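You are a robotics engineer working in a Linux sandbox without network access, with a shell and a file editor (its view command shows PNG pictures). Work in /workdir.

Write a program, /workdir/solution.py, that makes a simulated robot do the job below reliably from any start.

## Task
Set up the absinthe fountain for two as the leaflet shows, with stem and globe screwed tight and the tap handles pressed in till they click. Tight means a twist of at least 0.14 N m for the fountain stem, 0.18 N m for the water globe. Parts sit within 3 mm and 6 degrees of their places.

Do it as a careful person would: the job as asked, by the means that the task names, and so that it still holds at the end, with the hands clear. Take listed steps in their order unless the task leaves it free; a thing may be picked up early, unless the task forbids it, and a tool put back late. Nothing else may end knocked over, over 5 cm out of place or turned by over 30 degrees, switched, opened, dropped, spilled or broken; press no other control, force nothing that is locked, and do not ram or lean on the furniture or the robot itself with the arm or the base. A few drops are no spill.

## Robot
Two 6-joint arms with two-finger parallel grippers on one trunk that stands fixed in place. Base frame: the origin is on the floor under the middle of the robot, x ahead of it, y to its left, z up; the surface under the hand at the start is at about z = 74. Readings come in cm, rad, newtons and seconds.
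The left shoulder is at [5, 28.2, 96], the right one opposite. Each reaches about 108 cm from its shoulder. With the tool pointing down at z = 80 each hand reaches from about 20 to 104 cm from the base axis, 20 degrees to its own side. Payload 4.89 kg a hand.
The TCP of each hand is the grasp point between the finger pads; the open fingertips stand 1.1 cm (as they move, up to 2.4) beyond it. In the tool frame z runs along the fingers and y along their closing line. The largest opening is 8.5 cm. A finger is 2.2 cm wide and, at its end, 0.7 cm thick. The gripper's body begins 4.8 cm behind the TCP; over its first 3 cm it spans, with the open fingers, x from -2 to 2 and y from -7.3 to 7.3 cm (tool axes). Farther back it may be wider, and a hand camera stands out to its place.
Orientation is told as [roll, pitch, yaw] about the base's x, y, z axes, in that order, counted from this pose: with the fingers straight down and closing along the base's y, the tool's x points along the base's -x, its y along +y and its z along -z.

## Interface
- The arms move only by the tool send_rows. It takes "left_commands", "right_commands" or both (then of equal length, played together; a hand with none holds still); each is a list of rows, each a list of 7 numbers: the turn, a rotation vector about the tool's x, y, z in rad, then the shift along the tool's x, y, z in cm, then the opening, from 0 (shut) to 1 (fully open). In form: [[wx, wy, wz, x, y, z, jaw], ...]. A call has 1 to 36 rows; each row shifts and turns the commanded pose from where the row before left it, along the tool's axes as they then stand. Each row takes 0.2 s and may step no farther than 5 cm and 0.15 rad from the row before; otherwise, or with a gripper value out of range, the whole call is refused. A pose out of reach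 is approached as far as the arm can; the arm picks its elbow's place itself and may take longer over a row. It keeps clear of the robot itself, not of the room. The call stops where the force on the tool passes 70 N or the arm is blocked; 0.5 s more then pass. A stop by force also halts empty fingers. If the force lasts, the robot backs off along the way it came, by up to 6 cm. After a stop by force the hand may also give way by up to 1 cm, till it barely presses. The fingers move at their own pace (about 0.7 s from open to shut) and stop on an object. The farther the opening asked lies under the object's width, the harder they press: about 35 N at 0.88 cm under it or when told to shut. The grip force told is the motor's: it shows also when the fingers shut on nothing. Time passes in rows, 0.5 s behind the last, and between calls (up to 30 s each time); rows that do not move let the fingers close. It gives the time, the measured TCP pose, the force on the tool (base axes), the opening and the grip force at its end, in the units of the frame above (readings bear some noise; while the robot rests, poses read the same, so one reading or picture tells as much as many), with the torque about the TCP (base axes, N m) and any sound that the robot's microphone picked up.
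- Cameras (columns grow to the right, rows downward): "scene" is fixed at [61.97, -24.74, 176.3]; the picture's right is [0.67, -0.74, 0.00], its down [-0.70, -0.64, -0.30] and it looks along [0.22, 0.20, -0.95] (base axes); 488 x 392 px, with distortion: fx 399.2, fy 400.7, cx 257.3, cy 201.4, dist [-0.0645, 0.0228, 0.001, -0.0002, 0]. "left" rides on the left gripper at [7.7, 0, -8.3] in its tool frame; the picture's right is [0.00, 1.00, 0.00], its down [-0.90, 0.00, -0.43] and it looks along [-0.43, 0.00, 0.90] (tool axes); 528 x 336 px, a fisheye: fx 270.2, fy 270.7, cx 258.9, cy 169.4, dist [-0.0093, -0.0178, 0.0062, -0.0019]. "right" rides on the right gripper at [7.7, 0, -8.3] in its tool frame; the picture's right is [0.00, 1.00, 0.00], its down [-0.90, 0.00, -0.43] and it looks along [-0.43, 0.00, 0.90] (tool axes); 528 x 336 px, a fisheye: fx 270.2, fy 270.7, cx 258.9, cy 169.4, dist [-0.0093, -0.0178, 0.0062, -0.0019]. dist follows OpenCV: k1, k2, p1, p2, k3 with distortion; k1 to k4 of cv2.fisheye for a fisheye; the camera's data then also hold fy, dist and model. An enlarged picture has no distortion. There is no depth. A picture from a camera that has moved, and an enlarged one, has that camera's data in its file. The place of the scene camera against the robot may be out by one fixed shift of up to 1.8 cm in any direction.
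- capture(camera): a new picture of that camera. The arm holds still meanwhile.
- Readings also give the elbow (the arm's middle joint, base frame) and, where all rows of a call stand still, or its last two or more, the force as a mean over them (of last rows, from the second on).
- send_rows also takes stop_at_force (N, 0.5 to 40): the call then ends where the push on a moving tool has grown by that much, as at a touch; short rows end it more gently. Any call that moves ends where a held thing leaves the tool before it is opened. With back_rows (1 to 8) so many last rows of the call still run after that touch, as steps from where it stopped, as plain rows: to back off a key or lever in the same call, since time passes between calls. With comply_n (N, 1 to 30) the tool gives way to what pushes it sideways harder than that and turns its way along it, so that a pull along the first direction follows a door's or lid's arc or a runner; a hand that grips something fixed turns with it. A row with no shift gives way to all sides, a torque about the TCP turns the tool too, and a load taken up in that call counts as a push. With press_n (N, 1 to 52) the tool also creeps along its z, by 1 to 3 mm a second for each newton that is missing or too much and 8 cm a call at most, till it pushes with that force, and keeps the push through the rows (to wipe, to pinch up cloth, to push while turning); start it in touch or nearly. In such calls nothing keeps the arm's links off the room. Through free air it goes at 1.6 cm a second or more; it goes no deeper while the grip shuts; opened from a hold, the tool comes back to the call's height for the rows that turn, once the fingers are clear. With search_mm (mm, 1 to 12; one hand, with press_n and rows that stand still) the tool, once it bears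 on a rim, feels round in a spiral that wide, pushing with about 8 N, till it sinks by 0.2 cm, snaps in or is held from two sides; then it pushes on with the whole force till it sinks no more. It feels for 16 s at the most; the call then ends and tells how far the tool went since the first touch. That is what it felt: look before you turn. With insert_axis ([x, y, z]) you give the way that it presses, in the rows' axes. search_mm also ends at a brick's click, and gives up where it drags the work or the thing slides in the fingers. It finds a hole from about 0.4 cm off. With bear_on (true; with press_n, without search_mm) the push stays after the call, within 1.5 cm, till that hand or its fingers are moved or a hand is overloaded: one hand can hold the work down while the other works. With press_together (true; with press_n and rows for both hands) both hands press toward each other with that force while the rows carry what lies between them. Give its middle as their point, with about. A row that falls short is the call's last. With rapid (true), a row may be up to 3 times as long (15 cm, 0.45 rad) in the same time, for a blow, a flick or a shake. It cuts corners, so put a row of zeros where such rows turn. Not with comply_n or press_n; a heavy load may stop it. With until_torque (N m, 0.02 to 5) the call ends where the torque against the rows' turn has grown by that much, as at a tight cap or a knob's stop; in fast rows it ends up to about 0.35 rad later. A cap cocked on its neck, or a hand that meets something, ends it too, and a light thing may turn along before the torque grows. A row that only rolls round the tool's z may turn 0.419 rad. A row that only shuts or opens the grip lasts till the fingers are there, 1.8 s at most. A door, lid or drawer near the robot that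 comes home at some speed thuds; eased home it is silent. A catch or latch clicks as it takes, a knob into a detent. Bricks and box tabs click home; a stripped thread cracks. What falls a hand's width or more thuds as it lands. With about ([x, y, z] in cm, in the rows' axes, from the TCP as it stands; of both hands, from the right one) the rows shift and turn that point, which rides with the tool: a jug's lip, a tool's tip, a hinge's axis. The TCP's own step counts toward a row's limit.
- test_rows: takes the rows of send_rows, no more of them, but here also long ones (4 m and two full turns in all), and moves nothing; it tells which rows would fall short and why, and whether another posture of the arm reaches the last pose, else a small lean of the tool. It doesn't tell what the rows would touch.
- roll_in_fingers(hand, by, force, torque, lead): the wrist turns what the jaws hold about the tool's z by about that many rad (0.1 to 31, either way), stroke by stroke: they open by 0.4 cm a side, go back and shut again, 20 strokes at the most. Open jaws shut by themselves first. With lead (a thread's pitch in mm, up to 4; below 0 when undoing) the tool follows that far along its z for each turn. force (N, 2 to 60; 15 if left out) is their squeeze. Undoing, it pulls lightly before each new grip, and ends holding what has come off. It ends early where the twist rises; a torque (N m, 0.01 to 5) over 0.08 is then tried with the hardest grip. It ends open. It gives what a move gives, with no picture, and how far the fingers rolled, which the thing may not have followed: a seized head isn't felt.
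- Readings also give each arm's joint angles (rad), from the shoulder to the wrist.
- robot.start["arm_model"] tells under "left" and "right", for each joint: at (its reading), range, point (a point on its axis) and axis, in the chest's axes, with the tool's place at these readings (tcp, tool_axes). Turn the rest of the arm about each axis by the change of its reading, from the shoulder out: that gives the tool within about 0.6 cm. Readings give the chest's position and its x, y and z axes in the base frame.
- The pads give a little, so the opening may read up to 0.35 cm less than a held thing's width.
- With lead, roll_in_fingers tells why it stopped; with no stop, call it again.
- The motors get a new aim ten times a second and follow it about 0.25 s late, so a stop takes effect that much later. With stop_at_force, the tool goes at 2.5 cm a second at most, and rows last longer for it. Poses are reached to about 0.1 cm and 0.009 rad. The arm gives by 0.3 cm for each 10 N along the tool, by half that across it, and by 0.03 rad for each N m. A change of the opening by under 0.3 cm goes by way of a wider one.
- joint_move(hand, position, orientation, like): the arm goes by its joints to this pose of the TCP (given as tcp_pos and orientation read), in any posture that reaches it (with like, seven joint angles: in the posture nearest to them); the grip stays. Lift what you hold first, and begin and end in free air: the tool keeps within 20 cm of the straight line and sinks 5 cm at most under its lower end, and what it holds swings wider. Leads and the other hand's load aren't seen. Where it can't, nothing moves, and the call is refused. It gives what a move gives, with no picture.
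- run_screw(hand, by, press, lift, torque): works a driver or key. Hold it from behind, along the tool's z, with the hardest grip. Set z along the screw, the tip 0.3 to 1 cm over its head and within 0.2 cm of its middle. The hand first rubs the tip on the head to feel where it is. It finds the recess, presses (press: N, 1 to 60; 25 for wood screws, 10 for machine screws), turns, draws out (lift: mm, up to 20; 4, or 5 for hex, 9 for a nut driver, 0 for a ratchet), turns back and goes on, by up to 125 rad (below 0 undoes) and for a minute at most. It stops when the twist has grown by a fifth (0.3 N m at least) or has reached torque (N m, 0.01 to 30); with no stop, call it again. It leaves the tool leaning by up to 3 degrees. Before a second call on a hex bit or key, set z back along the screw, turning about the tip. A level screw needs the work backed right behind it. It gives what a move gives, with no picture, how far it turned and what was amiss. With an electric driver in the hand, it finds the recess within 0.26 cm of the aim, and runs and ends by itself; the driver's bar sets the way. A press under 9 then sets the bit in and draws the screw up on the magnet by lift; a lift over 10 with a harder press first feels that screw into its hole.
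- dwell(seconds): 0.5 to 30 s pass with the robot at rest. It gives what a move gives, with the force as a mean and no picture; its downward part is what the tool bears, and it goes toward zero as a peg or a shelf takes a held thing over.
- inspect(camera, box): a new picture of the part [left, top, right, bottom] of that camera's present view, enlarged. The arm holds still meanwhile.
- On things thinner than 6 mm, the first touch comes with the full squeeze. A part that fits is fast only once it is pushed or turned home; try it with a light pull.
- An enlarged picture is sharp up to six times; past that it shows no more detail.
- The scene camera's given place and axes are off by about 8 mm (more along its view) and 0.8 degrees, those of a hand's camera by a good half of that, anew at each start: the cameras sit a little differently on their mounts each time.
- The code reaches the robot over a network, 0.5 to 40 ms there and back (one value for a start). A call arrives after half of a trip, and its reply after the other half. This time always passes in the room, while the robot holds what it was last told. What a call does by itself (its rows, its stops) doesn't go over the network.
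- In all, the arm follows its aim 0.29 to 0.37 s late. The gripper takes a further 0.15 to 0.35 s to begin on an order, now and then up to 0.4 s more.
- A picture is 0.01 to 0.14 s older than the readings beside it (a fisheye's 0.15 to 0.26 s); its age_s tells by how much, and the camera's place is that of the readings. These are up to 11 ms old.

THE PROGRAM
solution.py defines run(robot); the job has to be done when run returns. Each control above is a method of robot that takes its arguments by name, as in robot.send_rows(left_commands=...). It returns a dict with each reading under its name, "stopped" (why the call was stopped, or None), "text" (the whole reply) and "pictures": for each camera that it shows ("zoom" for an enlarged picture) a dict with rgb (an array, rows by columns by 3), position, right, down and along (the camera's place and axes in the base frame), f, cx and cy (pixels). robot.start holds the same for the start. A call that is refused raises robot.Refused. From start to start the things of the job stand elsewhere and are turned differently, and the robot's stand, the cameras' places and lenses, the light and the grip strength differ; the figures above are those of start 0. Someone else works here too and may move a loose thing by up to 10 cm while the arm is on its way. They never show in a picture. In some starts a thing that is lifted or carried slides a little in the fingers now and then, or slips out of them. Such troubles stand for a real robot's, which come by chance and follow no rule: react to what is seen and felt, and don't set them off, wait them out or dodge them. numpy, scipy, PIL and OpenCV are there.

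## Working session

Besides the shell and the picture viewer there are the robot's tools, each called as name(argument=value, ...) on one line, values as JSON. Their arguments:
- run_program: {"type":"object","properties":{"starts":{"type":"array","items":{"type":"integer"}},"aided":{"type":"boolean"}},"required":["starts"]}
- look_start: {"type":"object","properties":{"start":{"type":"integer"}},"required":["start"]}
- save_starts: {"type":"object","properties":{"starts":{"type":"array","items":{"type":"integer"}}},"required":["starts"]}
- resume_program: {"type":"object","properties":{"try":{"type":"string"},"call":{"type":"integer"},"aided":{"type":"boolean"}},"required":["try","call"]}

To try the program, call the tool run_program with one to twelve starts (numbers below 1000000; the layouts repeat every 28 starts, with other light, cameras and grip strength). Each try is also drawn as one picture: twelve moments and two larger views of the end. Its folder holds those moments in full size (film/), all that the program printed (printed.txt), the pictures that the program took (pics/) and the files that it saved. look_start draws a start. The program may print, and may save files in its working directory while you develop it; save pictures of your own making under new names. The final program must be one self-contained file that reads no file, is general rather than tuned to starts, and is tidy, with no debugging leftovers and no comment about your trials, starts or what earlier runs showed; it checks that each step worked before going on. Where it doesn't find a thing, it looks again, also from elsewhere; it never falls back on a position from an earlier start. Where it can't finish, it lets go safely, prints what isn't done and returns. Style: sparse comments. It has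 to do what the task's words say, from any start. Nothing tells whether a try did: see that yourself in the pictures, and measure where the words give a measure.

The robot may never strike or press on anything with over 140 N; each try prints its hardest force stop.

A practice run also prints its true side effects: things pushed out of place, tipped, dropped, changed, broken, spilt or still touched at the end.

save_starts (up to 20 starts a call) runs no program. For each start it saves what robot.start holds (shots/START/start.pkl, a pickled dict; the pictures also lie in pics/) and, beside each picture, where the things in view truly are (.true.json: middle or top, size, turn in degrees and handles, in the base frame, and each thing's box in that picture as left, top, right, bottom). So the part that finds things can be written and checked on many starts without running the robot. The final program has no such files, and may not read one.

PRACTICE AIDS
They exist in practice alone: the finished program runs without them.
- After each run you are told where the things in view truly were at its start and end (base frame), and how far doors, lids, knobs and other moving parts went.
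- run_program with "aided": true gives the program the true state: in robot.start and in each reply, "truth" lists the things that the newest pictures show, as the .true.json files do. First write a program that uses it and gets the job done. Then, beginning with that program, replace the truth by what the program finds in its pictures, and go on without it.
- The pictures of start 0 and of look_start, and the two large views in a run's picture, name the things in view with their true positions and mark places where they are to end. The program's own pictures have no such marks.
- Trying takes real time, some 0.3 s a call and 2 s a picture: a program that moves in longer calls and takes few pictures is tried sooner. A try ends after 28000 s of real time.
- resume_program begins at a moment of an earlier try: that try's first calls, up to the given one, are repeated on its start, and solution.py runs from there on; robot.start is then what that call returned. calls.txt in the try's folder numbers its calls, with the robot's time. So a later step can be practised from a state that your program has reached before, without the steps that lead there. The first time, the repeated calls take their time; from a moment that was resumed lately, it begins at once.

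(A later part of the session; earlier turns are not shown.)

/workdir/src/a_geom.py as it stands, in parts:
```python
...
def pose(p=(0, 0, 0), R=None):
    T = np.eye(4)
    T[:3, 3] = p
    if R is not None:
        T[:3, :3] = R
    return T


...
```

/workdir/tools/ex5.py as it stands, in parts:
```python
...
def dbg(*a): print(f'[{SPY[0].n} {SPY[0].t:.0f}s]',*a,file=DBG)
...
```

View /workdir/runs/012_start11/film.png

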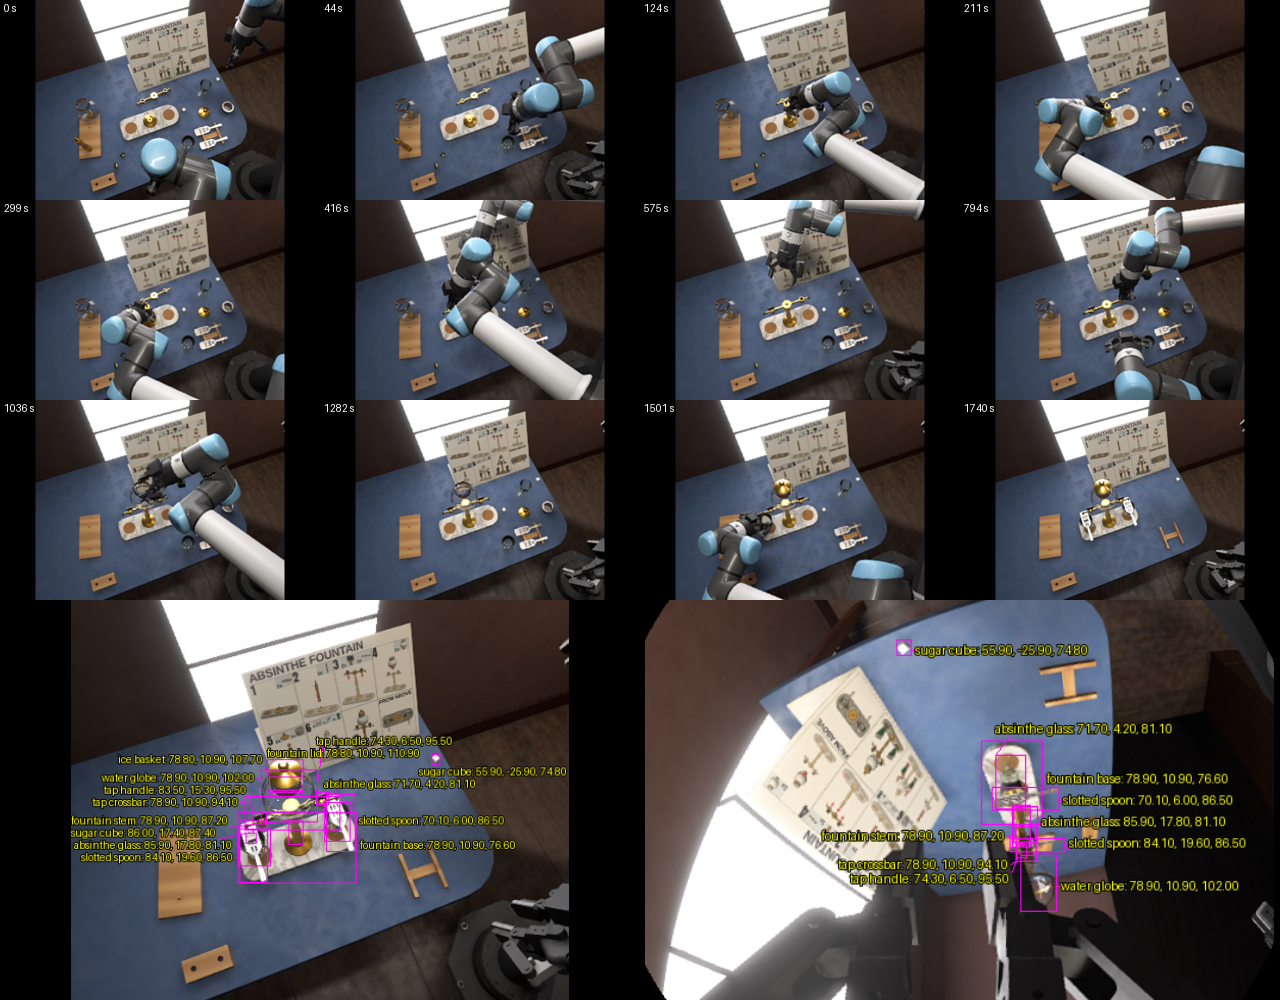

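```bash
cd /workdir; sed -n 225,333p runs/012_start0/dbg.txt | cut -c1-230
```

```text
[172 434s] PLAN handle right pitch 22  hold 0 arc 0 True at [74.6, 5.7, 75.9] wall 969 cpu 98
[173 440s]   . r 23  [71.5, 6.91, 85.46] F [0.0, -0.0, 0.2] T [0.0, 0.0, 0.01] w 2.34 0.1  
[174 440s] fit handle [43] share 0.57 moved [-0.01, -0.09, -0.0] 0.6deg err [-0.02, -0.09, 0.02] yaw -2 tilt 0.0/0
[175 444s]   . r 16 {'stop_at_force': 4} [73.87, 6.04, 79.24] F [0.0, 0.1, 0.0] T [-0.01, 0.0, 0.0] w 2.34 0.3  
[176 446s]   . r 3  [73.94, 5.97, 78.98] F [0.0, -0.2, 0.0] T [0.04, -0.01, 0.0] w 2.34 0.0  
[177 447s]   . r 3  [73.86, 5.75, 78.96] F [0.2, -0.1, 0.1] T [-0.03, 0.02, -0.01] w 2.34 0.0  
[178 448s]   . r 1  [73.85, 5.75, 78.95] F [0.0, 0.2, -0.2] T [0.02, -0.01, -0.03] w 0.57 33.7  
[179 451s]   . r 9 {'stop_at_force': 12} [73.83, 5.77, 81.39] F [-0.0, -0.0, -0.0] T [-0.01, 0.01, 0.0] w 0.57 33.7  
[179 451s] > put
[180 457s]   . r 27  [84.05, -9.1, 101.7] F [0.1, -0.1, -0.5] T [0.0, 0.0, -0.02] w 0.57 33.3  
[180 457s] > watch
[181 461s]   . l 17  [65.91, -3.7, 105.86] F [0.2, -0.1, 0.1] T [-0.02, 0.0, 0.03] w 5.25 0.0  
[181 461s] < watch True
[181 461s] > measure_load
[183 461s] fit handle [44, 45] share 0.39 moved [0.02, -0.0, 0.06] 0.6deg err [0.08, 0.03, 0.03] yaw -1 tilt 0.7/0
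[183 461s] fit handle [44, 45] share 0.15 moved [-0.07, -0.05, 0.08] 4.0deg err [-0.02, -0.57, -0.18] yaw -2 tilt 3.8/0
[183 461s] fit handle [44, 45] share 0.25 moved [-0.09, -0.49, -0.05] 0.6deg err [-0.03, 0.1, 0.14] yaw -0 tilt 0.3/0
[183 461s] fit handle [44, 45] share 0.27 moved [0.02, -0.16, 0.3] 1.7deg err [0.09, 0.1, -0.28] yaw -1 tilt 1.7/0
[183 461s] fit handle [44, 45] share 0.20 moved [0.0, 0.08, -0.07] 8.4deg err [0.06, -0.11, 0.45] yaw -1 tilt 8.4/0
[183 461s] fit handle [44, 45] share 0.18 moved [-0.06, 0.07, 0.29] 2.9deg err [-0.0, -0.51, 0.17] yaw -0 tilt 14.0/0
[183 461s] fit handle [44, 45] share 0.16 moved [0.01, -0.18, 0.05] 10.9deg err [0.08, 0.44, 0.23] yaw -0 tilt 22.4/0
[183 461s] fit handle [44, 45] share 0.15 moved [-0.1, -0.03, 0.12] 10.9deg err [-0.04, -0.32, -0.69] yaw -1 tilt 10.9/0
[183 461s] fit handle [44, 45] share 0.11 moved [-0.1, -0.18, 0.37] 1.4deg err [-0.04, 0.18, 1.12] yaw -0 tilt 1.1/0
[183 461s] fit handle [44, 45] share 0.22 moved [0.0, -0.11, 0.37] 5.9deg err [0.05, -0.86, 0.66] yaw -0 tilt 5.9/0
[183 461s] fit handle [44, 45] share 0.16 moved [0.04, -0.01, -0.07] 4.7deg err [0.11, 0.8, -0.43] yaw 0 tilt 4.6/0
[183 461s] fit bar [44, 45] share 0.63 moved [0.08, 0.17, -0.07] 0.1deg err [0.07, 0.1, 0.03] yaw 1 tilt 0.1/0
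[184 464s]   . r 5 {'stop_at_force': 5} [84.23, -9.17, 100.66] F [0.2, -0.4, -0.3] T [-0.02, -0.04, -0.01] w 0.57 33.4  
[185 465s]   . r 3  [84.1, -9.17, 100.71] F [-0.2, -0.0, -0.3] T [0.04, 0.01, 0.0] w 0.57 33.0  
[186 466s]   . r 3  [84.01, -9.08, 100.71] F [-0.1, 0.1, -0.2] T [-0.01, -0.05, 0.01] w 0.57 33.1  
[187 468s]   . r 3  [84.09, -9.17, 100.71] F [0.0, 0.1, -0.1] T [0.02, 0.0, 0.02] w 0.57 33.6  
[188 469s]   . r 3  [84.16, -9.08, 100.6] F [0.1, 0.1, 0.2] T [0.02, 0.01, -0.01] w 0.57 33.6  
[188 469s] > measure_load
[190 469s] fit handle [46, 47] share 0.41 moved [-0.0, -0.01, -0.01] 1.5deg err [0.07, 0.03, 0.01] yaw -1 tilt 1.7/1
[190 469s] fit handle [46, 47] share 0.11 moved [-0.0, 0.06, 0.03] 6.4deg err [0.06, -0.46, -0.18] yaw 0 tilt 6.1/1
[190 469s] fit handle [46, 47] share 0.34 moved [-0.01, -0.56, -0.2] 2.0deg err [0.07, 0.04, 0.04] yaw -1 tilt 2.1/1
[190 469s] fit handle [46, 47] share 0.29 moved [0.02, -0.18, 0.39] 1.4deg err [0.09, 0.09, -0.15] yaw -1 tilt 1.1/1
[190 469s] fit handle [46, 47] share 0.20 moved [-0.01, 0.06, -0.13] 7.8deg err [0.06, -0.12, 0.44] yaw -1 tilt 7.7/1
[190 469s] fit handle [46, 47] share 0.24 moved [-0.01, 0.15, 0.15] 3.3deg err [0.06, -0.41, 0.09] yaw -0 tilt 14.8/1
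[190 469s] fit handle [46, 47] share 0.18 moved [-0.02, -0.22, 0.05] 10.9deg err [0.06, 0.4, 0.28] yaw -0 tilt 22.1/1
[190 469s] fit handle [46, 47] share 0.12 moved [-0.03, 0.13, 0.04] 3.2deg err [0.03, -0.16, -0.71] yaw -1 tilt 3.0/1
[190 469s] fit handle [46, 47] share 0.16 moved [0.01, -0.35, 0.59] 5.2deg err [0.09, 0.03, 1.4] yaw -1 tilt 5.1/1
[190 469s] fit handle [46, 47] share 0.18 moved [0.0, 0.0, 0.19] 5.1deg err [0.07, -0.73, 0.54] yaw -0 tilt 5.3/1
[190 469s] fit handle [46, 47] share 0.17 moved [0.03, -0.07, -0.05] 1.8deg err [0.11, 0.75, -0.36] yaw -0 tilt 1.8/1
[190 469s] fit bar [46, 47] share 0.63 moved [-0.01, 0.01, -0.01] 0.1deg err [0.05, 0.12, 0.03] yaw 1 tilt 0.1/0
[191 471s]   . r 4 {'stop_at_force': 5} [84.1, -9.17, 100.52] F [0.0, -0.2, -0.4] T [-0.01, -0.01, -0.01] w 0.57 33.7  
[191 471s] > bed
[192 477s]   . r 28 {'stop_at_force': 3} [84.13, -9.32, 98.3] F [-0.1, -0.2, 1.5] T [0.05, 0.0, 0.0] w 0.57 33.8  
[192 477s] < bed -0.189
[192 477s] > press
[193 479s]   . r 4  [84.05, -9.3, 98.25] F [0.4, 0.2, 2.9] T [0.13, 0.0, 0.01] w 0.57 33.4  heard: snap
[194 480s]   . r 4  [84.06, -9.32, 98.22] F [-0.3, -0.8, 5.3] T [0.27, 0.03, -0.01] w 0.57 33.2  
[195 482s]   . r 4  [84.08, -9.3, 98.22] F [-0.9, -3.0, 7.6] T [0.28, 0.03, 0.03] w 0.57 33.5  
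[196 483s]   . r 4  [84.1, -9.38, 98.11] F [-0.4, -1.6, 7.9] T [0.4, 0.02, 0.04] w 0.57 33.3  
[197 485s]   . r 4  [84.13, -9.37, 98.1] F [-1.1, -2.9, 9.4] T [0.33, 0.06, 0.08] w 0.57 33.3  
[198 486s]   . r 4  [84.08, -9.39, 98.07] F [-0.2, -1.5, 11.1] T [0.39, -0.05, 0.03] w 0.57 33.2  
[199 488s]   . r 4  [84.05, -9.39, 98.06] F [-0.1, -1.4, 12.9] T [0.36, -0.04, 0.01] w 0.57 33.6  
[200 489s]   . r 4  [84.09, -9.39, 98.05] F [-1.6, -2.8, 14.6] T [0.31, -0.06, 0.08] w 0.57 33.3  
[201 490s]   . r 4  [84.03, -9.39, 98.04] F [0.1, -3.1, 16.2] T [0.3, -0.05, -0.02] w 0.57 33.7  
[202 492s]   . r 4  [84.07, -9.4, 98.04] F [-1.9, -3.0, 18.2] T [0.29, -0.05, 0.08] w 0.57 33.4  
[203 493s]   . r 4  [84.06, -9.41, 98.03] F [-0.8, -1.5, 21.6] T [0.32, 0.01, 0.06] w 0.57 33.4  
[204 495s]   . r 4  [84.1, -9.41, 98.02] F [-2.4, -2.7, 23.7] T [0.3, -0.03, 0.15] w 0.57 34.0  
[205 496s]   . r 4  [84.08, -9.42, 98.02] F [-1.4, -1.1, 25.3] T [0.3, -0.03, 0.05] w 0.57 33.8  
[206 498s]   . r 4  [84.07, -9.43, 98.01] F [-0.9, -1.0, 26.5] T [0.34, 0.02, 0.08] w 0.57 33.3  
[207 499s]   . r 4  [84.04, -9.42, 98.01] F [-0.4, -2.2, 28.4] T [0.24, -0.03, 0.02] w 0.57 32.8  
[208 501s]   . r 4  [84.04, -9.43, 98.01] F [-0.9, -1.0, 29.8] T [0.3, -0.01, 0.09] w 0.57 33.8  
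[209 502s]   . r 4  [84.03, -9.44, 97.98] F [-0.6, -2.2, 33.2] T [0.3, -0.01, 0.04] w 0.57 33.3  
[210 504s]   . r 4  [84.03, -9.44, 97.96] F [-0.9, -2.5, 34.9] T [0.22, 0.04, -0.02] w 0.57 33.2  
[211 505s]   . r 4  [84.03, -9.44, 97.85] F [-0.7, -2.0, 35.0] T [0.19, 0.02, 0.05] w 0.57 33.1  
[212 507s]   . r 4  [84.04, -9.41, 97.75] F [-0.9, -2.2, 35.4] T [0.18, -0.03, 0.04] w 0.57 33.5  
[213 508s]   . r 4  [84.01, -9.42, 97.6] F [0.7, -0.5, 35.0] T [0.27, 0.03, -0.02] w 0.57 33.6  
[214 510s]   . r 4  [83.99, -9.41, 97.52] F [-0.7, -2.1, 37.5] T [0.25, 0.01, -0.01] w 0.57 33.3  
[215 511s]   . r 4  [84.0, -9.41, 97.51] F [-0.6, -2.2, 39.0] T [0.24, 0.02, 0.03] w 0.57 33.5  
[216 512s]   . r 4  [84.0, -9.41, 97.5] F [-0.8, -1.9, 40.5] T [0.27, 0.01, 0.05] w 0.57 33.7  
[217 514s]   . r 3  [83.97, -9.4, 97.51] F [0.5, 0.8, 25.6] T [0.27, -0.12, 0.0] w 0.57 33.8  
[218 515s]   . r 3  [83.94, -9.41, 97.52] F [1.8, 4.2, 15.2] T [0.3, -0.14, -0.13] w 0.57 32.9  
[219 516s]   . r 3  [83.94, -9.41, 97.53] F [1.8, 5.5, 9.6] T [0.26, -0.08, -0.13] w 0.57 33.7  
[219 516s] TROUBLE handle the handle did not click
[219 516s] > let_go
[220 518s]   . r 1  [83.94, -9.39, 97.55] F [0.0, 0.3, 0.5] T [0.03, 0.0, 0.03] w 2.41 0.1  
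[221 522s]   . r 17 {'stop_at_force': 2.5} [83.94, -12.39, 103.45] F [-0.0, 0.2, -0.4] T [0.05, 0.02, 0.02] w 2.41 0.1  
[222 526s]   . l 17  [40.95, 23.56, 123.92] F [-0.1, 0.2, -0.2] T [0.01, 0.02, 0.01] w 5.25 0.0  
[223 531s]   . r 19  [41.09, -22.86, 123.18] F [-0.1, -0.3, -0.0] T [0.01, 0.02, -0.03] w 2.41 0.1  
[223 531s] > check_base
[225 531s] fit base [48, 49] share 0.64 moved [-0.01, 0.01, 0.0] 0.0deg err [0.02, 0.12, -0.09] yaw -0 tilt 0.0/0
[225 531s] > look_again
[226 535s]   . r 15  [74.1, -14.01, 103.33] F [0.5, 0.1, -0.2] T [0.01, 0.02, 0.03] w 2.41 0.0  
[226 535s] > watch
[227 540s]   . l 19  [81.04, 2.41, 101.42] F [-0.2, -0.2, -0.3] T [-0.01, 0.0, 0.0] w 5.25 0.0  
[227 540s] < watch True
[227 540s] > check
[229 540s] fit bar [50, 51] share 0.56 moved [-0.03, -0.09, 0.02] 0.7deg err [0.02, 0.03, 0.05] yaw -0 tilt 0.1/0
[229 540s] fit handle [50, 51] share 0.10 moved [0.04, 0.24, -0.05] 1.9deg err [0.0, 0.06, -0.98] yaw 1 tilt 1.3/0
[229 540s] fit handle [50, 51] share 0.16 moved [-0.0, 0.3, 0.3] 6.7deg err [0.46, 0.12, -0.63] yaw 6 tilt 0.6/0
[229 540s] fit handle [50, 51] share 0.12 moved [-0.01, 0.1, -0.27] 4.5deg err [-0.54, -0.08, -1.2] yaw 4 tilt 1.4/0
[229 540s] fit handle [50, 51] share 0.13 moved [0.05, -0.02, -0.08] 3.6deg err [0.02, 0.3, -1.01] yaw 3 tilt 2.2/0
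[229 540s] fit handle [50, 51] share 0.12 moved [0.05, 0.18, -0.11] 0.9deg err [0.01, -0.5, -1.04] yaw -1 tilt 1.2/0
[229 540s] fit handle [50, 51] share 0.30 moved [-0.05, 0.1, 0.34] 2.5deg err [-0.09, -0.08, -0.09] yaw -3 tilt 0.6/0
[229 540s] fit handle [50, 51] share 0.14 moved [-0.05, 0.12, -0.08] 3.0deg err [-0.08, -0.06, -1.5] yaw -4 tilt 0.2/0
[229 540s] fit handle [50, 51] share 0.12 moved [0.19, 0.16, -0.04] 2.2deg err [0.16, -0.02, -0.97] yaw 9 tilt 0.4/0
[229 540s] fit handle [50, 51] share 0.09 moved [0.05, 0.12, -0.01] 1.5deg err [0.02, -0.06, -0.93] yaw -14 tilt 1.3/0
[229 540s] fit handle [50, 51] share 0.20 moved [-0.03, -0.02, 0.44] 5.7deg err [0.43, 0.3, -0.49] yaw 5 tilt 1.0/0
[229 540s] fit handle [50, 51] share 0.14 moved [0.16, 0.03, -0.31] 4.1deg err [-0.37, -0.65, -1.24] yaw 3 tilt 1.6/0
[229 540s] fit handle [50, 51] share 0.20 moved [-0.01, -0.26, 0.33] 8.8deg err [0.45, -0.94, -0.6] yaw -9 tilt 0.6/0
[229 540s] fit handle [50, 51] share 0.15 moved [-0.05, -0.13, -0.17] 4.8deg err [-0.58, 0.19, -1.1] yaw 4 tilt 1.3/0
[229 540s] < CHECK handle seen True done False miss [-0.09, -0.01, -0.12] [0.5, 0.3, -2.1]
[230 544s]   . r 15  [41.15, -22.97, 123.19] F [-0.6, -0.2, -0.0] T [-0.02, 0.03, -0.01] w 2.41 0.0  
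[231 549s]   . l 19  [41.06, 23.55, 123.92] F [-0.5, 0.3, -0.0] T [0.0, 0.02, -0.02] w 5.25 0.1  
[231 549s] > mend
[231 549s] PLAN handle right pitch 12  hold 0 arc 0 False at [83.9, -8.5, 95.4] wall 1121 cpu 101
```

```bash
cd /workdir; grep -n -i "heard" runs/012_*/dbg.txt | cut -c1-260 | head -30
```

```text
runs/012_start0/dbg.txt:274:[193 479s]   . r 4  [84.05, -9.3, 98.25] F [0.4, 0.2, 2.9] T [0.13, 0.0, 0.01] w 0.57 33.4  heard: snap
runs/012_start0/dbg.txt:491:[332 743s]   . l 27 {'stop_at_force': 3} [84.65, 5.11, 98.57] F [0.1, 0.4, 3.5] T [-0.16, 0.01, 0.01] w 0.6 33.1 stopped in row 27 (left hand): the force on the tool changed by as much as was asked; the commanded pose now lies on th
runs/012_start11/dbg.txt:252:[190 462s]   . l 1  [82.59, 14.49, 98.2] F [0.3, 0.2, 1.1] T [-0.01, 0.04, -0.03] w 2.37 0.1  heard: snap
runs/012_start11/dbg.txt:467:[327 726s]   . l 4  [74.94, 6.39, 97.79] F [-1.5, 0.4, 41.4] T [0.03, 0.08, 0.01] w 0.61 37.7  heard: snap
runs/012_start17/dbg.txt:270:[200 512s]   . l 4  [84.27, 9.69, 98.19] F [-0.5, 2.2, 4.8] T [-0.18, 0.02, -0.03] w 0.59 28.6  heard: snap
runs/012_start17/dbg.txt:404:[289 682s]   . r 5 {'until_torque': 0.12} [84.17, 8.09, 98.47] F [-0.0, 0.1, 0.2] T [0.02, 0.0, 0.01] w 0.58 28.3  heard: pop
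runs/012_start17/dbg.txt:411:[293 690s]   . r 4  [84.23, 8.2, 98.22] F [0.3, 0.5, 3.0] T [-0.12, -0.01, 0.04] w 0.58 28.7  heard: snap
runs/012_start17/dbg.txt:495:[347 785s]   . l 27 {'stop_at_force': 3} [83.61, -3.29, 98.49] F [-0.7, 1.4, 3.3] T [0.16, -0.04, -0.01] w 0.6 28.2 stopped in row 27 (left hand): the force on the tool changed by as much as was asked; the commanded pose now lies o
runs/012_start17/dbg.txt:565:[393 872s]   . l 14  [67.09, 5.59, 105.14] F [0.1, -0.2, -0.1] T [0.0, 0.0, -0.01] w 2.4 0.0  heard: pop
runs/012_start17/dbg.txt:570:[396 877s]   . r 4  [83.24, -4.27, 98.37] F [-0.5, -1.1, 4.0] T [0.15, 0.01, 0.0] w 0.6 28.7  heard: snap
runs/012_start4/dbg.txt:349:[240 576s]   . l 4  [88.35, -8.13, 97.86] F [-1.7, -0.2, 25.3] T [0.02, 0.15, -0.01] w 0.61 36.7  heard: snap
runs/012_start4/dbg.txt:533:[366 827s]   . l 14 {'stop_at_force': 3} [75.36, -8.19, 98.2] F [2.8, -1.2, -0.2] T [-0.03, -0.01, -0.04] w 0.6 36.3 stopped in row 14 (left hand): the force on the tool changed by as much as was asked; the commanded pose now lies o
runs/012_start6/dbg.txt:267:[201 511s]   . l 4  [96.39, 10.94, 98.29] F [0.2, 1.2, 3.7] T [-0.18, -0.01, 0.0] w 2.61 30.4  heard: snap
runs/012_start6/dbg.txt:422:[303 716s]   . l 27 {'stop_at_force': 3} [92.85, -1.46, 98.58] F [0.2, 0.5, 2.4] T [0.06, -0.07, 0.01] w 2.6 30.6 stopped in row 27 (left hand): the force on the tool changed by as much as was asked; the commanded pose now lies on t
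```

```bash
cd /workdir; show(){ grep -v "fit " runs/012_start$1/dbg.txt | awk -v a=$2 -v b=$3 '{n=substr($1,2)+0; if(n>=a&&n<=b) print}' | sed 's/stopped in row/S/; s/the force on the tool changed by as much as was asked.*heard/.. heard/; s/the force on the tool changed.*//' | cut -c1-190; }; show 11 160 191 | tail -42;  echo; show 11 300 330
```

```text
[161 416s]   . l 3 {'stop_at_force': 5} [82.69, 14.48, 100.54] F [0.1, 0.1, -0.5] T [0.01, 0.0, -0.01] w 0.6 37.4  
[162 417s]   . l 3  [82.59, 14.46, 100.55] F [-0.3, -0.2, -0.3] T [-0.01, -0.01, 0.01] w 0.6 37.1  
[162 417s] > bed
[163 422s]   . l 28 {'stop_at_force': 3} [82.48, 14.48, 98.6] F [1.3, 1.3, 1.7] T [0.02, -0.06, -0.02] w 0.6 37.6 S 25 (left hand): 
[163 422s] < bed 0.023
[163 422s] > press
[164 424s]   . l 4  [82.55, 14.46, 98.44] F [1.6, 1.6, 1.6] T [0.03, -0.04, 0.01] w 0.6 37.7  
[165 425s]   . l 4  [82.55, 14.51, 98.36] F [1.2, 1.2, 1.9] T [0.02, 0.01, 0.0] w 0.6 37.4  
[166 427s]   . l 4  [82.55, 14.52, 98.31] F [0.9, 0.9, 3.6] T [-0.01, -0.03, 0.0] w 0.6 37.5  
[167 428s]   . l 4  [82.57, 14.51, 98.29] F [1.0, 1.1, 5.8] T [-0.03, 0.03, 0.0] w 0.6 37.5  
[168 430s]   . l 4  [82.57, 14.55, 98.25] F [-0.4, -1.0, 7.3] T [-0.11, 0.07, -0.01] w 0.6 37.4  
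[169 431s]   . l 4  [82.61, 14.51, 98.21] F [-0.8, -0.4, 7.8] T [-0.11, 0.1, -0.03] w 0.6 37.7  
[170 433s]   . l 4  [82.6, 14.54, 98.19] F [-0.8, -1.4, 10.8] T [-0.11, 0.07, 0.0] w 0.6 37.4  
[171 434s]   . l 4  [82.63, 14.5, 98.18] F [-1.6, 0.2, 12.6] T [-0.08, 0.12, 0.01] w 0.6 37.4  
[172 436s]   . l 4  [82.63, 14.5, 98.17] F [-1.1, -0.9, 14.5] T [-0.13, 0.15, 0.03] w 0.6 37.4  
[173 437s]   . l 4  [82.63, 14.5, 98.17] F [-1.2, -1.2, 16.5] T [-0.15, 0.11, 0.01] w 0.6 37.3  
[174 438s]   . l 4  [82.63, 14.5, 98.16] F [-1.3, -0.8, 18.1] T [-0.14, 0.14, 0.04] w 0.6 37.4  
[175 440s]   . l 4  [82.64, 14.48, 98.16] F [-1.9, -0.7, 21.0] T [-0.1, 0.13, 0.01] w 0.6 37.1  
[176 441s]   . l 4  [82.65, 14.49, 98.15] F [-1.2, -1.8, 22.5] T [-0.17, 0.15, 0.04] w 0.6 37.2  
[177 443s]   . l 4  [82.66, 14.46, 98.15] F [-2.0, -0.6, 24.1] T [-0.13, 0.12, 0.0] w 0.6 37.2  
[178 444s]   . l 4  [82.65, 14.47, 98.15] F [-1.6, -1.7, 25.8] T [-0.15, 0.16, -0.01] w 0.6 37.5  
[179 446s]   . l 4  [82.64, 14.48, 98.14] F [-2.2, -1.5, 27.6] T [-0.19, 0.13, 0.0] w 0.6 38.1  
[180 447s]   . l 4  [82.68, 14.44, 98.14] F [-2.4, -0.1, 30.9] T [-0.1, 0.16, 0.03] w 0.6 37.1  
[181 449s]   . l 4  [82.66, 14.45, 98.13] F [-0.4, -0.6, 32.5] T [-0.15, 0.13, 0.02] w 0.6 37.2  
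[182 450s]   . l 4  [82.67, 14.45, 98.13] F [-2.0, -1.6, 33.9] T [-0.1, 0.12, 0.0] w 0.6 37.4  
[183 452s]   . l 4  [82.68, 14.45, 98.12] F [-2.0, -1.1, 35.7] T [-0.11, 0.13, 0.02] w 0.6 37.5  
[184 453s]   . l 4  [82.67, 14.46, 98.1] F [-0.7, -0.4, 37.6] T [-0.04, 0.03, 0.02] w 0.6 37.2  
[185 454s]   . l 4  [82.67, 14.48, 98.07] F [-1.4, -0.8, 39.2] T [-0.02, 0.11, -0.02] w 0.6 38.3  
[186 456s]   . l 4  [82.66, 14.5, 98.04] F [0.1, 0.5, 42.2] T [-0.03, 0.0, -0.03] w 0.6 37.4  
[187 457s]   . l 3  [82.62, 14.56, 98.07] F [2.7, 0.7, 26.5] T [0.05, -0.11, 0.0] w 0.6 37.5  
[188 458s]   . l 3  [82.58, 14.6, 98.12] F [4.1, 2.5, 18.0] T [0.08, -0.13, -0.01] w 0.6 37.9  
[189 460s]   . l 3  [82.63, 14.55, 98.15] F [2.1, 3.7, 11.2] T [0.1, -0.12, 0.0] w 0.6 37.2  
[189 460s] TROUBLE handle the handle did not click
[189 460s] > let_go
[190 462s]   . l 1  [82.59, 14.49, 98.2] F [0.3, 0.2, 1.1] T [-0.01, 0.04, -0.03] w 2.37 0.1  heard: snap
[191 466s]   . l 16 {'stop_at_force': 2.5} [80.51, 12.45, 103.91] F [-0.2, 0.0, 0.2] T [0.01, -0.01, 0.04] w 2.37 0.0  

[300 685s]   . l 3  [74.86, 6.44, 100.57] F [-0.1, 0.0, -0.2] T [-0.01, 0.04, -0.02] w 0.61 37.4  
[301 686s]   . l 3  [74.92, 6.56, 100.57] F [-0.0, 0.2, -0.4] T [-0.01, 0.01, 0.04] w 0.61 37.0  
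[301 686s] > measure_load
[304 689s]   . l 4 {'stop_at_force': 5} [74.96, 6.62, 100.28] F [-0.1, -0.0, -0.4] T [0.03, -0.01, 0.03] w 0.61 37.4  
[305 690s]   . l 3  [74.97, 6.5, 100.28] F [-0.0, 0.0, -0.4] T [0.03, -0.01, -0.01] w 0.61 37.0  
[306 691s]   . l 3  [74.96, 6.58, 100.35] F [0.0, 0.2, -0.1] T [0.0, 0.0, -0.01] w 0.61 37.5  
[306 691s] > bed
[307 697s]   . l 28 {'stop_at_force': 3} [75.03, 6.62, 98.32] F [-0.4, -1.0, 1.4] T [0.02, 0.01, 0.04] w 0.61 37.5 S 26 (left hand): 
[307 697s] < bed -0.029
[307 697s] > press
[308 698s]   . l 4  [75.01, 6.58, 98.23] F [-0.4, -0.6, 1.8] T [-0.02, 0.0, 0.0] w 0.61 37.7  
[309 700s]   . l 4  [74.99, 6.6, 98.13] F [-0.6, -0.6, 2.8] T [0.01, 0.02, -0.05] w 0.61 37.5  
[310 701s]   . l 4  [74.97, 6.59, 98.1] F [0.1, 0.4, 3.5] T [0.06, -0.09, -0.01] w 0.61 36.9  
[311 703s]   . l 4  [74.99, 6.57, 98.05] F [0.3, 0.4, 5.5] T [0.09, -0.07, 0.02] w 0.61 37.1  
[312 704s]   . l 4  [74.99, 6.57, 98.01] F [0.4, 0.5, 7.6] T [0.09, -0.09, 0.02] w 0.61 37.5  
[313 706s]   . l 4  [75.0, 6.57, 97.99] F [0.4, 0.5, 9.7] T [0.06, -0.08, 0.02] w 0.61 37.2  
[314 707s]   . l 4  [75.01, 6.56, 97.97] F [0.4, 0.3, 11.4] T [0.09, -0.05, 0.0] w 0.61 37.8  
[315 709s]   . l 4  [74.99, 6.56, 97.96] F [1.4, 0.6, 13.8] T [0.14, -0.14, -0.01] w 0.61 37.7  
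[316 710s]   . l 4  [74.97, 6.57, 97.95] F [1.6, 0.8, 17.7] T [0.11, -0.14, 0.0] w 0.61 37.7  
[317 712s]   . l 4  [75.01, 6.54, 97.95] F [0.7, 1.2, 20.1] T [0.14, -0.08, 0.0] w 0.61 37.7  
[318 713s]   . l 4  [75.0, 6.54, 97.94] F [1.5, 1.0, 21.7] T [0.14, -0.1, -0.04] w 0.61 37.7  
[319 714s]   . l 4  [74.99, 6.54, 97.94] F [1.6, 0.7, 23.9] T [0.13, -0.11, 0.0] w 0.61 37.4  
[320 716s]   . l 4  [75.01, 6.54, 97.92] F [1.6, 0.5, 25.9] T [0.13, -0.12, 0.02] w 0.61 37.1  
[321 717s]   . l 4  [75.04, 6.51, 97.92] F [-1.0, 1.2, 30.2] T [0.18, -0.06, 0.0] w 0.61 37.4  
[322 719s]   . l 4  [75.03, 6.51, 97.91] F [0.2, 0.9, 31.8] T [0.13, -0.03, -0.03] w 0.61 37.2  
[323 720s]   . l 4  [75.03, 6.52, 97.91] F [0.2, 0.9, 34.1] T [0.15, -0.03, -0.03] w 0.61 37.9  
[324 722s]   . l 4  [75.02, 6.51, 97.9] F [-0.1, 0.4, 36.1] T [0.11, -0.01, -0.01] w 0.61 37.3  
[325 723s]   . l 4  [75.02, 6.51, 97.89] F [-0.2, 0.9, 37.9] T [0.11, -0.01, -0.02] w 0.61 37.7  
[326 725s]   . l 4  [74.98, 6.49, 97.85] F [0.7, 1.4, 39.1] T [0.06, 0.07, 0.0] w 0.61 37.6  
[327 726s]   . l 4  [74.94, 6.39, 97.79] F [-1.5, 0.4, 41.4] T [0.03, 0.08, 0.01] w 0.61 37.7  heard: snap
[328 728s]   . l 4  [74.92, 6.39, 97.77] F [-0.3, -1.5, 43.5] T [0.02, 0.13, -0.01] w 0.61 37.0  
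[329 729s]   . l 3  [74.94, 6.39, 97.78] F [-1.9, -3.0, 27.3] T [0.0, 0.02, -0.01] w 0.61 36.8  
[330 730s]   . l 3  [74.96, 6.39, 97.8] F [-2.9, -3.2, 14.9] T [0.08, -0.08, 0.01] w 0.61 36.8  
```

```bash
cd /workdir; cat > /tmp/show.sh <<'EOF'
#!/bin/bash
# show.sh RUN_startN from to [f]
D=/workdir/runs/$1/dbg.txt
(if [ -z "$4" ]; then grep -v "\] fit " $D; else cat $D; fi) | awk -v a=$2 -v b=$3 '{n=substr($1,2)+0; if(n>=a&&n<=b) print}' | sed 's/stopped in row/S/; s/ (\(left\|right\) hand)://; s/the force on the tool changed by as much as was asked.*heard/.. heard/; s/the force on the tool changed.*//; s/the commanded pose.*heard/.. heard/; s/the commanded pose.*//; s/{.stop_at_force.: \([0-9.]*\)}/f\1/; s/{.until_torque.: \([0-9.]*\)}/t\1/; s/, / /g; s/  */ /g' | cut -c1-${W:-170}
EOF
chmod +x /tmp/show.sh; /tmp/show.sh 012_start4 185 190;echo ...; /tmp/show.sh 012_start4 207 241 | awk 'NR<14 || NR>32'; echo; /tmp/show.sh 012_start17 196 200; echo ...; /tmp/show.sh 012_start17 222 230; echo ...; /tmp/show.sh 012_start17 280 294; echo ...;  /tmp/show.sh 012_start17 386 397
```

```text
[185 477s] . l 36 f3 [81.87 -8.05 98.53] F [0.2 1.3 -3.3] T [0.0 0.03 -0.01] w 3.6 34.4 S 5 
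[186 479s] . l 3 [81.87 -8.05 98.57] F [0.2 -0.1 -2.6] T [-0.04 0.01 0.02] w 3.6 34.8 
[187 480s] . l 36 f3 [81.87 -8.0 98.3] F [1.4 -0.5 -3.0] T [0.01 0.03 -0.04] w 3.6 34.6 S 6 
[188 482s] . l 3 [81.84 -8.05 98.34] F [1.1 0.4 -2.3] T [0.05 0.03 0.03] w 3.6 34.7 
[189 483s] . l 34 f3 [81.87 -8.03 98.15] F [-0.3 -1.0 -1.9] T [0.0 0.04 -0.01] w 3.6 33.9 S 6 
[190 484s] . l 3 [81.87 -8.03 98.19] F [-0.1 -0.0 -2.8] T [-0.01 -0.03 0.03] w 3.6 34.6 
...
[207 516s] PLAN handle left pitch 38 hold 0 arc 0 True at [86.7 14.3 75.9] wall 1086 cpu 99
[208 522s] . l 20 [82.35 16.89 84.27] F [0.3 0.0 -0.0] T [-0.01 0.0 -0.01] w 2.45 0.1 
[210 526s] . l 16 f4 [85.79 14.79 79.11] F [0.3 -0.2 -0.2] T [0.02 -0.01 0.02] w 2.45 0.1 
[211 527s] . l 3 [86.0 14.6 78.83] F [0.0 -0.3 -0.3] T [-0.01 0.01 -0.04] w 2.45 0.0 
[212 528s] . l 1 [86.0 14.6 78.82] F [0.0 -0.1 0.0] T [-0.01 0.0 0.0] w 0.61 36.5 
[213 531s] . l 9 f12 [85.99 14.62 81.3] F [0.2 0.2 -0.3] T [-0.01 0.0 0.0] w 0.61 36.4 
[213 531s] > put
[214 536s] . l 21 [88.42 -8.06 101.45] F [-0.0 -0.4 -0.3] T [0.02 0.01 0.0] w 0.61 36.7 
[214 536s] > watch
[215 539s] . r 13 [64.93 -22.32 109.4] F [-0.0 0.0 -0.2] T [-0.01 0.0 -0.01] w 4.91 0.0 
[215 539s] < watch True
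[215 539s] > measure_load
[218 541s] . l 4 f5 [88.2 -8.06 100.58] F [0.0 0.0 -0.6] T [-0.01 -0.01 0.01] w 0.61 37.1 
[236 570s] . l 4 [88.23 -8.1 97.98] F [-1.9 -1.0 18.7] T [-0.01 0.13 -0.01] w 0.61 36.6 
[237 571s] . l 4 [88.23 -8.07 97.97] F [-1.3 -1.2 20.5] T [0.0 0.15 -0.01] w 0.61 36.7 
[238 572s] . l 4 [88.26 -8.1 97.95] F [-2.8 0.2 21.6] T [0.01 0.13 0.01] w 0.61 36.1 
[239 574s] . l 4 [88.24 -8.1 97.94] F [0.2 -0.6 23.5] T [0.03 0.07 -0.02] w 0.61 36.9 
[240 576s] . l 4 [88.35 -8.13 97.86] F [-1.7 -0.2 25.3] T [0.02 0.15 -0.01] w 0.61 36.7 heard: snap
[241 577s] . l 4 [88.39 -8.13 97.8] F [1.8 -0.8 25.5] T [0.05 0.0 0.0] w 0.61 36.5 

[197 502s] . l 3 f5 [84.18 9.71 100.42] F [-0.2 -0.0 -0.0] T [-0.01 0.03 -0.01] w 0.59 28.5 
[197 502s] > bed
[198 509s] . l 28 f3 [84.22 9.7 98.23] F [0.2 0.5 1.0] T [-0.08 -0.04 0.0] w 0.59 28.3 
[198 509s] < bed -0.197
[198 509s] > press
[199 510s] . l 4 [84.24 9.69 98.18] F [0.2 0.9 2.3] T [0.0 -0.01 0.01] w 0.59 28.6 
[200 512s] . l 4 [84.27 9.69 98.19] F [-0.5 2.2 4.8] T [-0.18 0.02 -0.03] w 0.59 28.6 heard: snap
...
[222 544s] . l 4 [84.3 9.82 97.52] F [-0.8 0.6 39.8] T [-0.25 0.12 -0.1] w 0.59 28.9 
[223 545s] . l 3 [84.28 9.81 97.53] F [1.2 -1.8 25.8] T [-0.25 -0.03 -0.06] w 0.59 28.9 
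[224 546s] . l 3 [84.26 9.81 97.53] F [0.8 -4.2 16.7] T [-0.23 -0.03 0.03] w 0.59 28.5 
[225 547s] . l 3 [84.24 9.8 97.55] F [0.8 -4.7 9.8] T [-0.24 -0.02 0.04] w 0.59 28.7 
[225 547s] TROUBLE handle the handle did not click
[225 547s] > let_go
[226 549s] . l 1 [84.23 9.81 97.53] F [0.1 0.0 0.2] T [-0.01 0.01 0.0] w 2.43 0.1 
[227 553s] . l 16 f2.5 [84.23 12.66 103.5] F [0.1 -0.0 0.1] T [0.01 0.0 -0.02] w 2.43 0.1 
[228 557s] . r 17 [40.88 -23.58 123.95] F [-0.1 -0.0 0.0] T [-0.02 0.0 -0.01] w 3.02 0.1 
[229 561s] . l 19 [41.09 23.51 124.08] F [-0.2 -0.0 -0.5] T [-0.01 0.0 -0.01] w 2.43 0.0 
[229 561s] > check_base
...
[281 659s] < CHECK handle seen True done False miss [0.0 -0.0 -0.13] [-1.8 0.0 -0.8]
[282 664s] . l 15 [41.02 23.65 123.99] F [-0.2 -0.3 -0.6] T [-0.01 0.04 0.0] w 2.41 0.2 
[283 668s] . r 19 [40.88 -23.64 123.97] F [-0.2 0.1 -0.2] T [0.02 0.0 0.02] w 3.02 0.0 
[283 668s] > mend
[283 668s] PLAN handle right pitch 38 hold 0 arc 0 False at [84.3 8.8 95.5] wall 1279 cpu 103
[284 673s] . r 20 [83.84 3.99 103.97] F [0.3 0.3 0.0] T [-0.01 0.01 0.02] w 2.45 0.1 
[286 677s] . r 16 f4 [84.0 7.82 98.56] F [0.1 0.0 -0.0] T [0.01 -0.04 0.02] w 2.45 0.0 
[287 678s] . r 3 [84.26 8.13 98.47] F [0.0 0.1 0.1] T [-0.03 0.03 0.01] w 2.45 0.0 
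[288 680s] . r 1 [84.26 8.13 98.48] F [-0.0 0.1 0.1] T [-0.01 0.01 0.03] w 0.58 28.5 
[289 682s] . r 5 t0.12 [84.17 8.09 98.47] F [-0.0 0.1 0.2] T [0.02 0.0 0.01] w 0.58 28.3 heard: pop
[289 682s] > watch
[290 686s] . l 14 [66.08 13.84 105.14] F [0.3 -0.1 -0.1] T [0.0 0.0 -0.02] w 2.41 0.0 
[290 686s] < watch True
[290 686s] > press
[291 687s] . r 4 [84.18 8.09 98.39] F [0.1 0.7 0.7] T [-0.01 -0.02 0.01] w 0.58 29.2 
[292 688s] . r 4 [84.25 8.15 98.24] F [0.2 1.4 1.0] T [0.01 -0.01 0.01] w 0.58 28.2 
[293 690s] . r 4 [84.23 8.2 98.22] F [0.3 0.5 3.0] T [-0.12 -0.01 0.04] w 0.58 28.7 heard: snap
[294 691s] . r 4 [84.2 8.26 98.17] F [0.4 -0.8 5.0] T [-0.24 -0.03 0.04] w 0.58 29.0 
...
[386 856s] . l 18 [41.1 23.68 123.91] F [-0.3 0.0 -0.4] T [0.0 0.01 0.01] w 2.4 0.0 
[386 856s] > mend
[386 856s] PLAN handle right pitch 12 hold 0 arc 0 False at [83.3 -4.0 95.6] wall 1533 cpu 109
[387 861s] . r 20 [83.32 -5.56 105.32] F [-0.0 0.1 -0.3] T [-0.01 0.0 0.0] w 2.38 0.1 
[389 865s] . r 16 f4 [83.3 -4.06 98.76] F [0.3 0.3 0.1] T [0.03 0.0 -0.04] w 2.38 0.1 
[390 866s] . r 3 [83.23 -4.18 98.59] F [0.0 -0.3 -0.2] T [-0.08 0.02 0.03] w 2.38 0.1 
[391 867s] . r 1 [83.25 -4.18 98.58] F [0.6 0.0 0.0] T [0.01 -0.06 -0.07] w 0.6 28.3 
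[392 869s] . r 3 t0.12 [83.25 -4.18 98.58] F [1.0 -0.2 0.0] T [-0.01 0.0 -0.02] w 0.6 28.4 
[392 869s] > watch
[393 872s] . l 14 [67.09 5.59 105.14] F [0.1 -0.2 -0.1] T [0.0 0.0 -0.01] w 2.4 0.0 heard: pop
[393 872s] < watch True
[393 872s] > press
[394 874s] . r 4 [83.24 -4.22 98.47] F [-0.4 -0.9 0.8] T [-0.02 0.0 -0.01] w 0.6 28.5 
[395 875s] . r 4 [83.24 -4.25 98.35] F [-0.2 -1.1 1.4] T [-0.01 -0.01 -0.04] w 0.6 28.2 
[396 877s] . r 4 [83.24 -4.27 98.37] F [-0.5 -1.1 4.0] T [0.15 0.01 0.0] w 0.6 28.7 heard: snap
[397 878s] . r 4 [83.27 -4.26 98.37] F [-1.4 -2.1 5.5] T [0.13 -0.02 0.04] w 0.6 28.5 
```

```bash
cd /workdir; grep -h "CHECK\|TROUBLE\|PLAN" runs/012_start{4,17}/dbg.txt | cut -c1-130 | head -50
```

```text
[35 56s] PLAN sugar right pitch 30 flip hold 0 arc 0 False at [84.6, -18.3, 74.8] wall 387 cpu 86
[54 148s] PLAN sugar right pitch 22 flip hold 0 arc 0 False at [80.0, -20.6, 74.8] wall 481 cpu 88
[72 194s] PLAN stem right pitch 38  hold 0 arc 135 True at [106.5, -10.5, 84.4] wall 561 cpu 91
[163 434s] < CHECK stem seen True done True miss [0.0, 0.0, 0.0] [0.0, 0.0, 0.0]
[167 442s] PLAN bar left pitch 38  hold 0 arc 0 True at [92.9, 5.8, 75.1] wall 976 cpu 95
[203 508s] < CHECK bar seen True done True miss [-0.0, 0.0, 0.0] [0.0, 0.0, 0.1]
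[207 516s] PLAN handle left pitch 38  hold 0 arc 0 True at [86.7, 14.3, 75.9] wall 1086 cpu 99
[249 588s] TROUBLE handle the handle did not click
[259 613s] < CHECK handle seen True done False miss [0.01, 0.01, -0.12] [-0.0, -0.6, 2.4]
[261 623s] PLAN handle right pitch 12  hold 0 arc 0 False at [89.1, -8.0, 95.4] wall 1221 cpu 102
[295 681s] TROUBLE handle the handle did not click
[305 706s] < CHECK handle seen True done False miss [0.02, 0.02, -0.07] [1.6, -2.6, 3.0]
[307 716s] PLAN handle right pitch 38  hold 0 arc 0 False at [89.1, -7.9, 95.5] wall 1340 cpu 105
[342 774s] TROUBLE handle the handle did not click
[348 790s] PLAN handle left pitch 22  hold 0 arc 0 True at [96.5, 14.6, 75.9] wall 1437 cpu 106
[393 867s] TROUBLE handle the handle did not click
[403 889s] < CHECK handle seen True done False miss [0.03, -0.01, 0.0] [-0.2, -1.7, 5.3]
[405 898s] PLAN handle right pitch 12  hold 0 arc 0 False at [76.4, -8.2, 95.5] wall 1586 cpu 110
[439 956s] TROUBLE handle the handle did not click
[449 978s] < CHECK handle seen True done False miss [0.02, 0.02, 0.01] [-0.4, -2.2, 1.0]
[451 987s] PLAN handle right pitch 38  hold 0 arc 0 False at [76.4, -8.1, 95.5] wall 1699 cpu 113
[485 1044s] TROUBLE handle the handle did not click
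[491 1058s] PLAN globe right pitch 46  hold 0 arc 135 True at [104.8, -29.8, 80.8] wall 1787 cpu 115
[493 1064s] TROUBLE globe the globe is no longer where it was seen
[509 1110s] TROUBLE globe no grip takes the globe to its place
[511 1110s] TROUBLE globe no grip takes the globe to its place
[513 1110s] PLAN glass left pitch 62  hold 0 arc 0 True at [62.6, -11.7, 79.3] wall 1863 cpu 131
[533 1165s] < CHECK glass seen True done True miss [-0.07, 0.14, 0.01] [-0.4, -0.4, -0.0]
[537 1175s] PLAN glass left pitch 46  hold 0 arc 30 True at [48.5, -10.1, 79.3] wall 1929 cpu 138
[560 1220s] < CHECK glass seen True done True miss [-0.13, 0.05, -0.03] [0.4, -0.1, -0.0]
[564 1229s] PLAN spoon left pitch 46  hold 0 arc 135 True at [61.5, 6.1, 75.2] wall 1993 cpu 142
[588 1275s] < CHECK spoon seen True done True miss [0.01, -0.06, 0.03] [0.4, 0.2, -0.1]
[592 1285s] PLAN spoon left pitch 38  hold 0 arc 135 True at [62.5, 12.8, 75.2] wall 2053 cpu 147
[613 1325s] < CHECK spoon seen True done True miss [0.13, -0.12, -0.01] [-0.1, -0.3, 0.0]
[617 1335s] PLAN sugar left pitch 54 flip hold 0 arc 0 True at [58.9, -1.9, 74.9] wall 2110 cpu 151
[642 1385s] < CHECK sugar seen True done True miss [-0.07, 0.1, -0.1] [-1.8, -0.7, -0.2]
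[646 1395s] PLAN sugar left pitch 46  hold 0 arc 0 True at [50.0, 1.0, 74.8] wall 2179 cpu 153
[667 1432s] < CHECK sugar seen True done True miss [-0.02, 0.02, -0.08] [0.0, -1.1, -1.6]
[35 54s] PLAN sugar right pitch 30  hold 0 arc 135 False at [92.3, -0.0, 74.8] wall 367 cpu 86
[55 168s] PLAN stem left pitch 38  hold 0 arc 135 True at [76.9, 29.6, 84.4] wall 495 cpu 91
[144 399s] < CHECK stem seen True done True miss [0.0, 0.0, 0.0] [0.0, 0.0, -0.0]
[148 408s] PLAN bar left pitch 38  hold 0 arc 0 True at [66.2, 9.9, 75.1] wall 931 cpu 95
[175 462s] < CHECK bar seen True done True miss [-0.0, -0.0, 0.0] [-0.0, -0.0, 0.4]
[179 471s] PLAN handle left pitch 22  hold 0 arc 0 True at [74.2, 40.8, 75.9] wall 1027 cpu 96
[225 547s] TROUBLE handle the handle did not click
[235 570s] < CHECK handle seen True done False miss [0.02, -0.0, -0.1] [-1.2, -0.1, -1.0]
[237 579s] PLAN handle left pitch 30 flip hold 0 arc 0 False at [84.2, 8.8, 95.5] wall 1168 cpu 100
[271 635s] TROUBLE handle the handle did not click
[281 659s] < CHECK handle seen True done False miss [0.0, -0.0, -0.13] [-1.8, 0.0, -0.8]
[283 668s] PLAN handle right pitch 38  hold 0 arc 0 False at [84.3, 8.8, 95.5] wall 1279 cpu 103
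```

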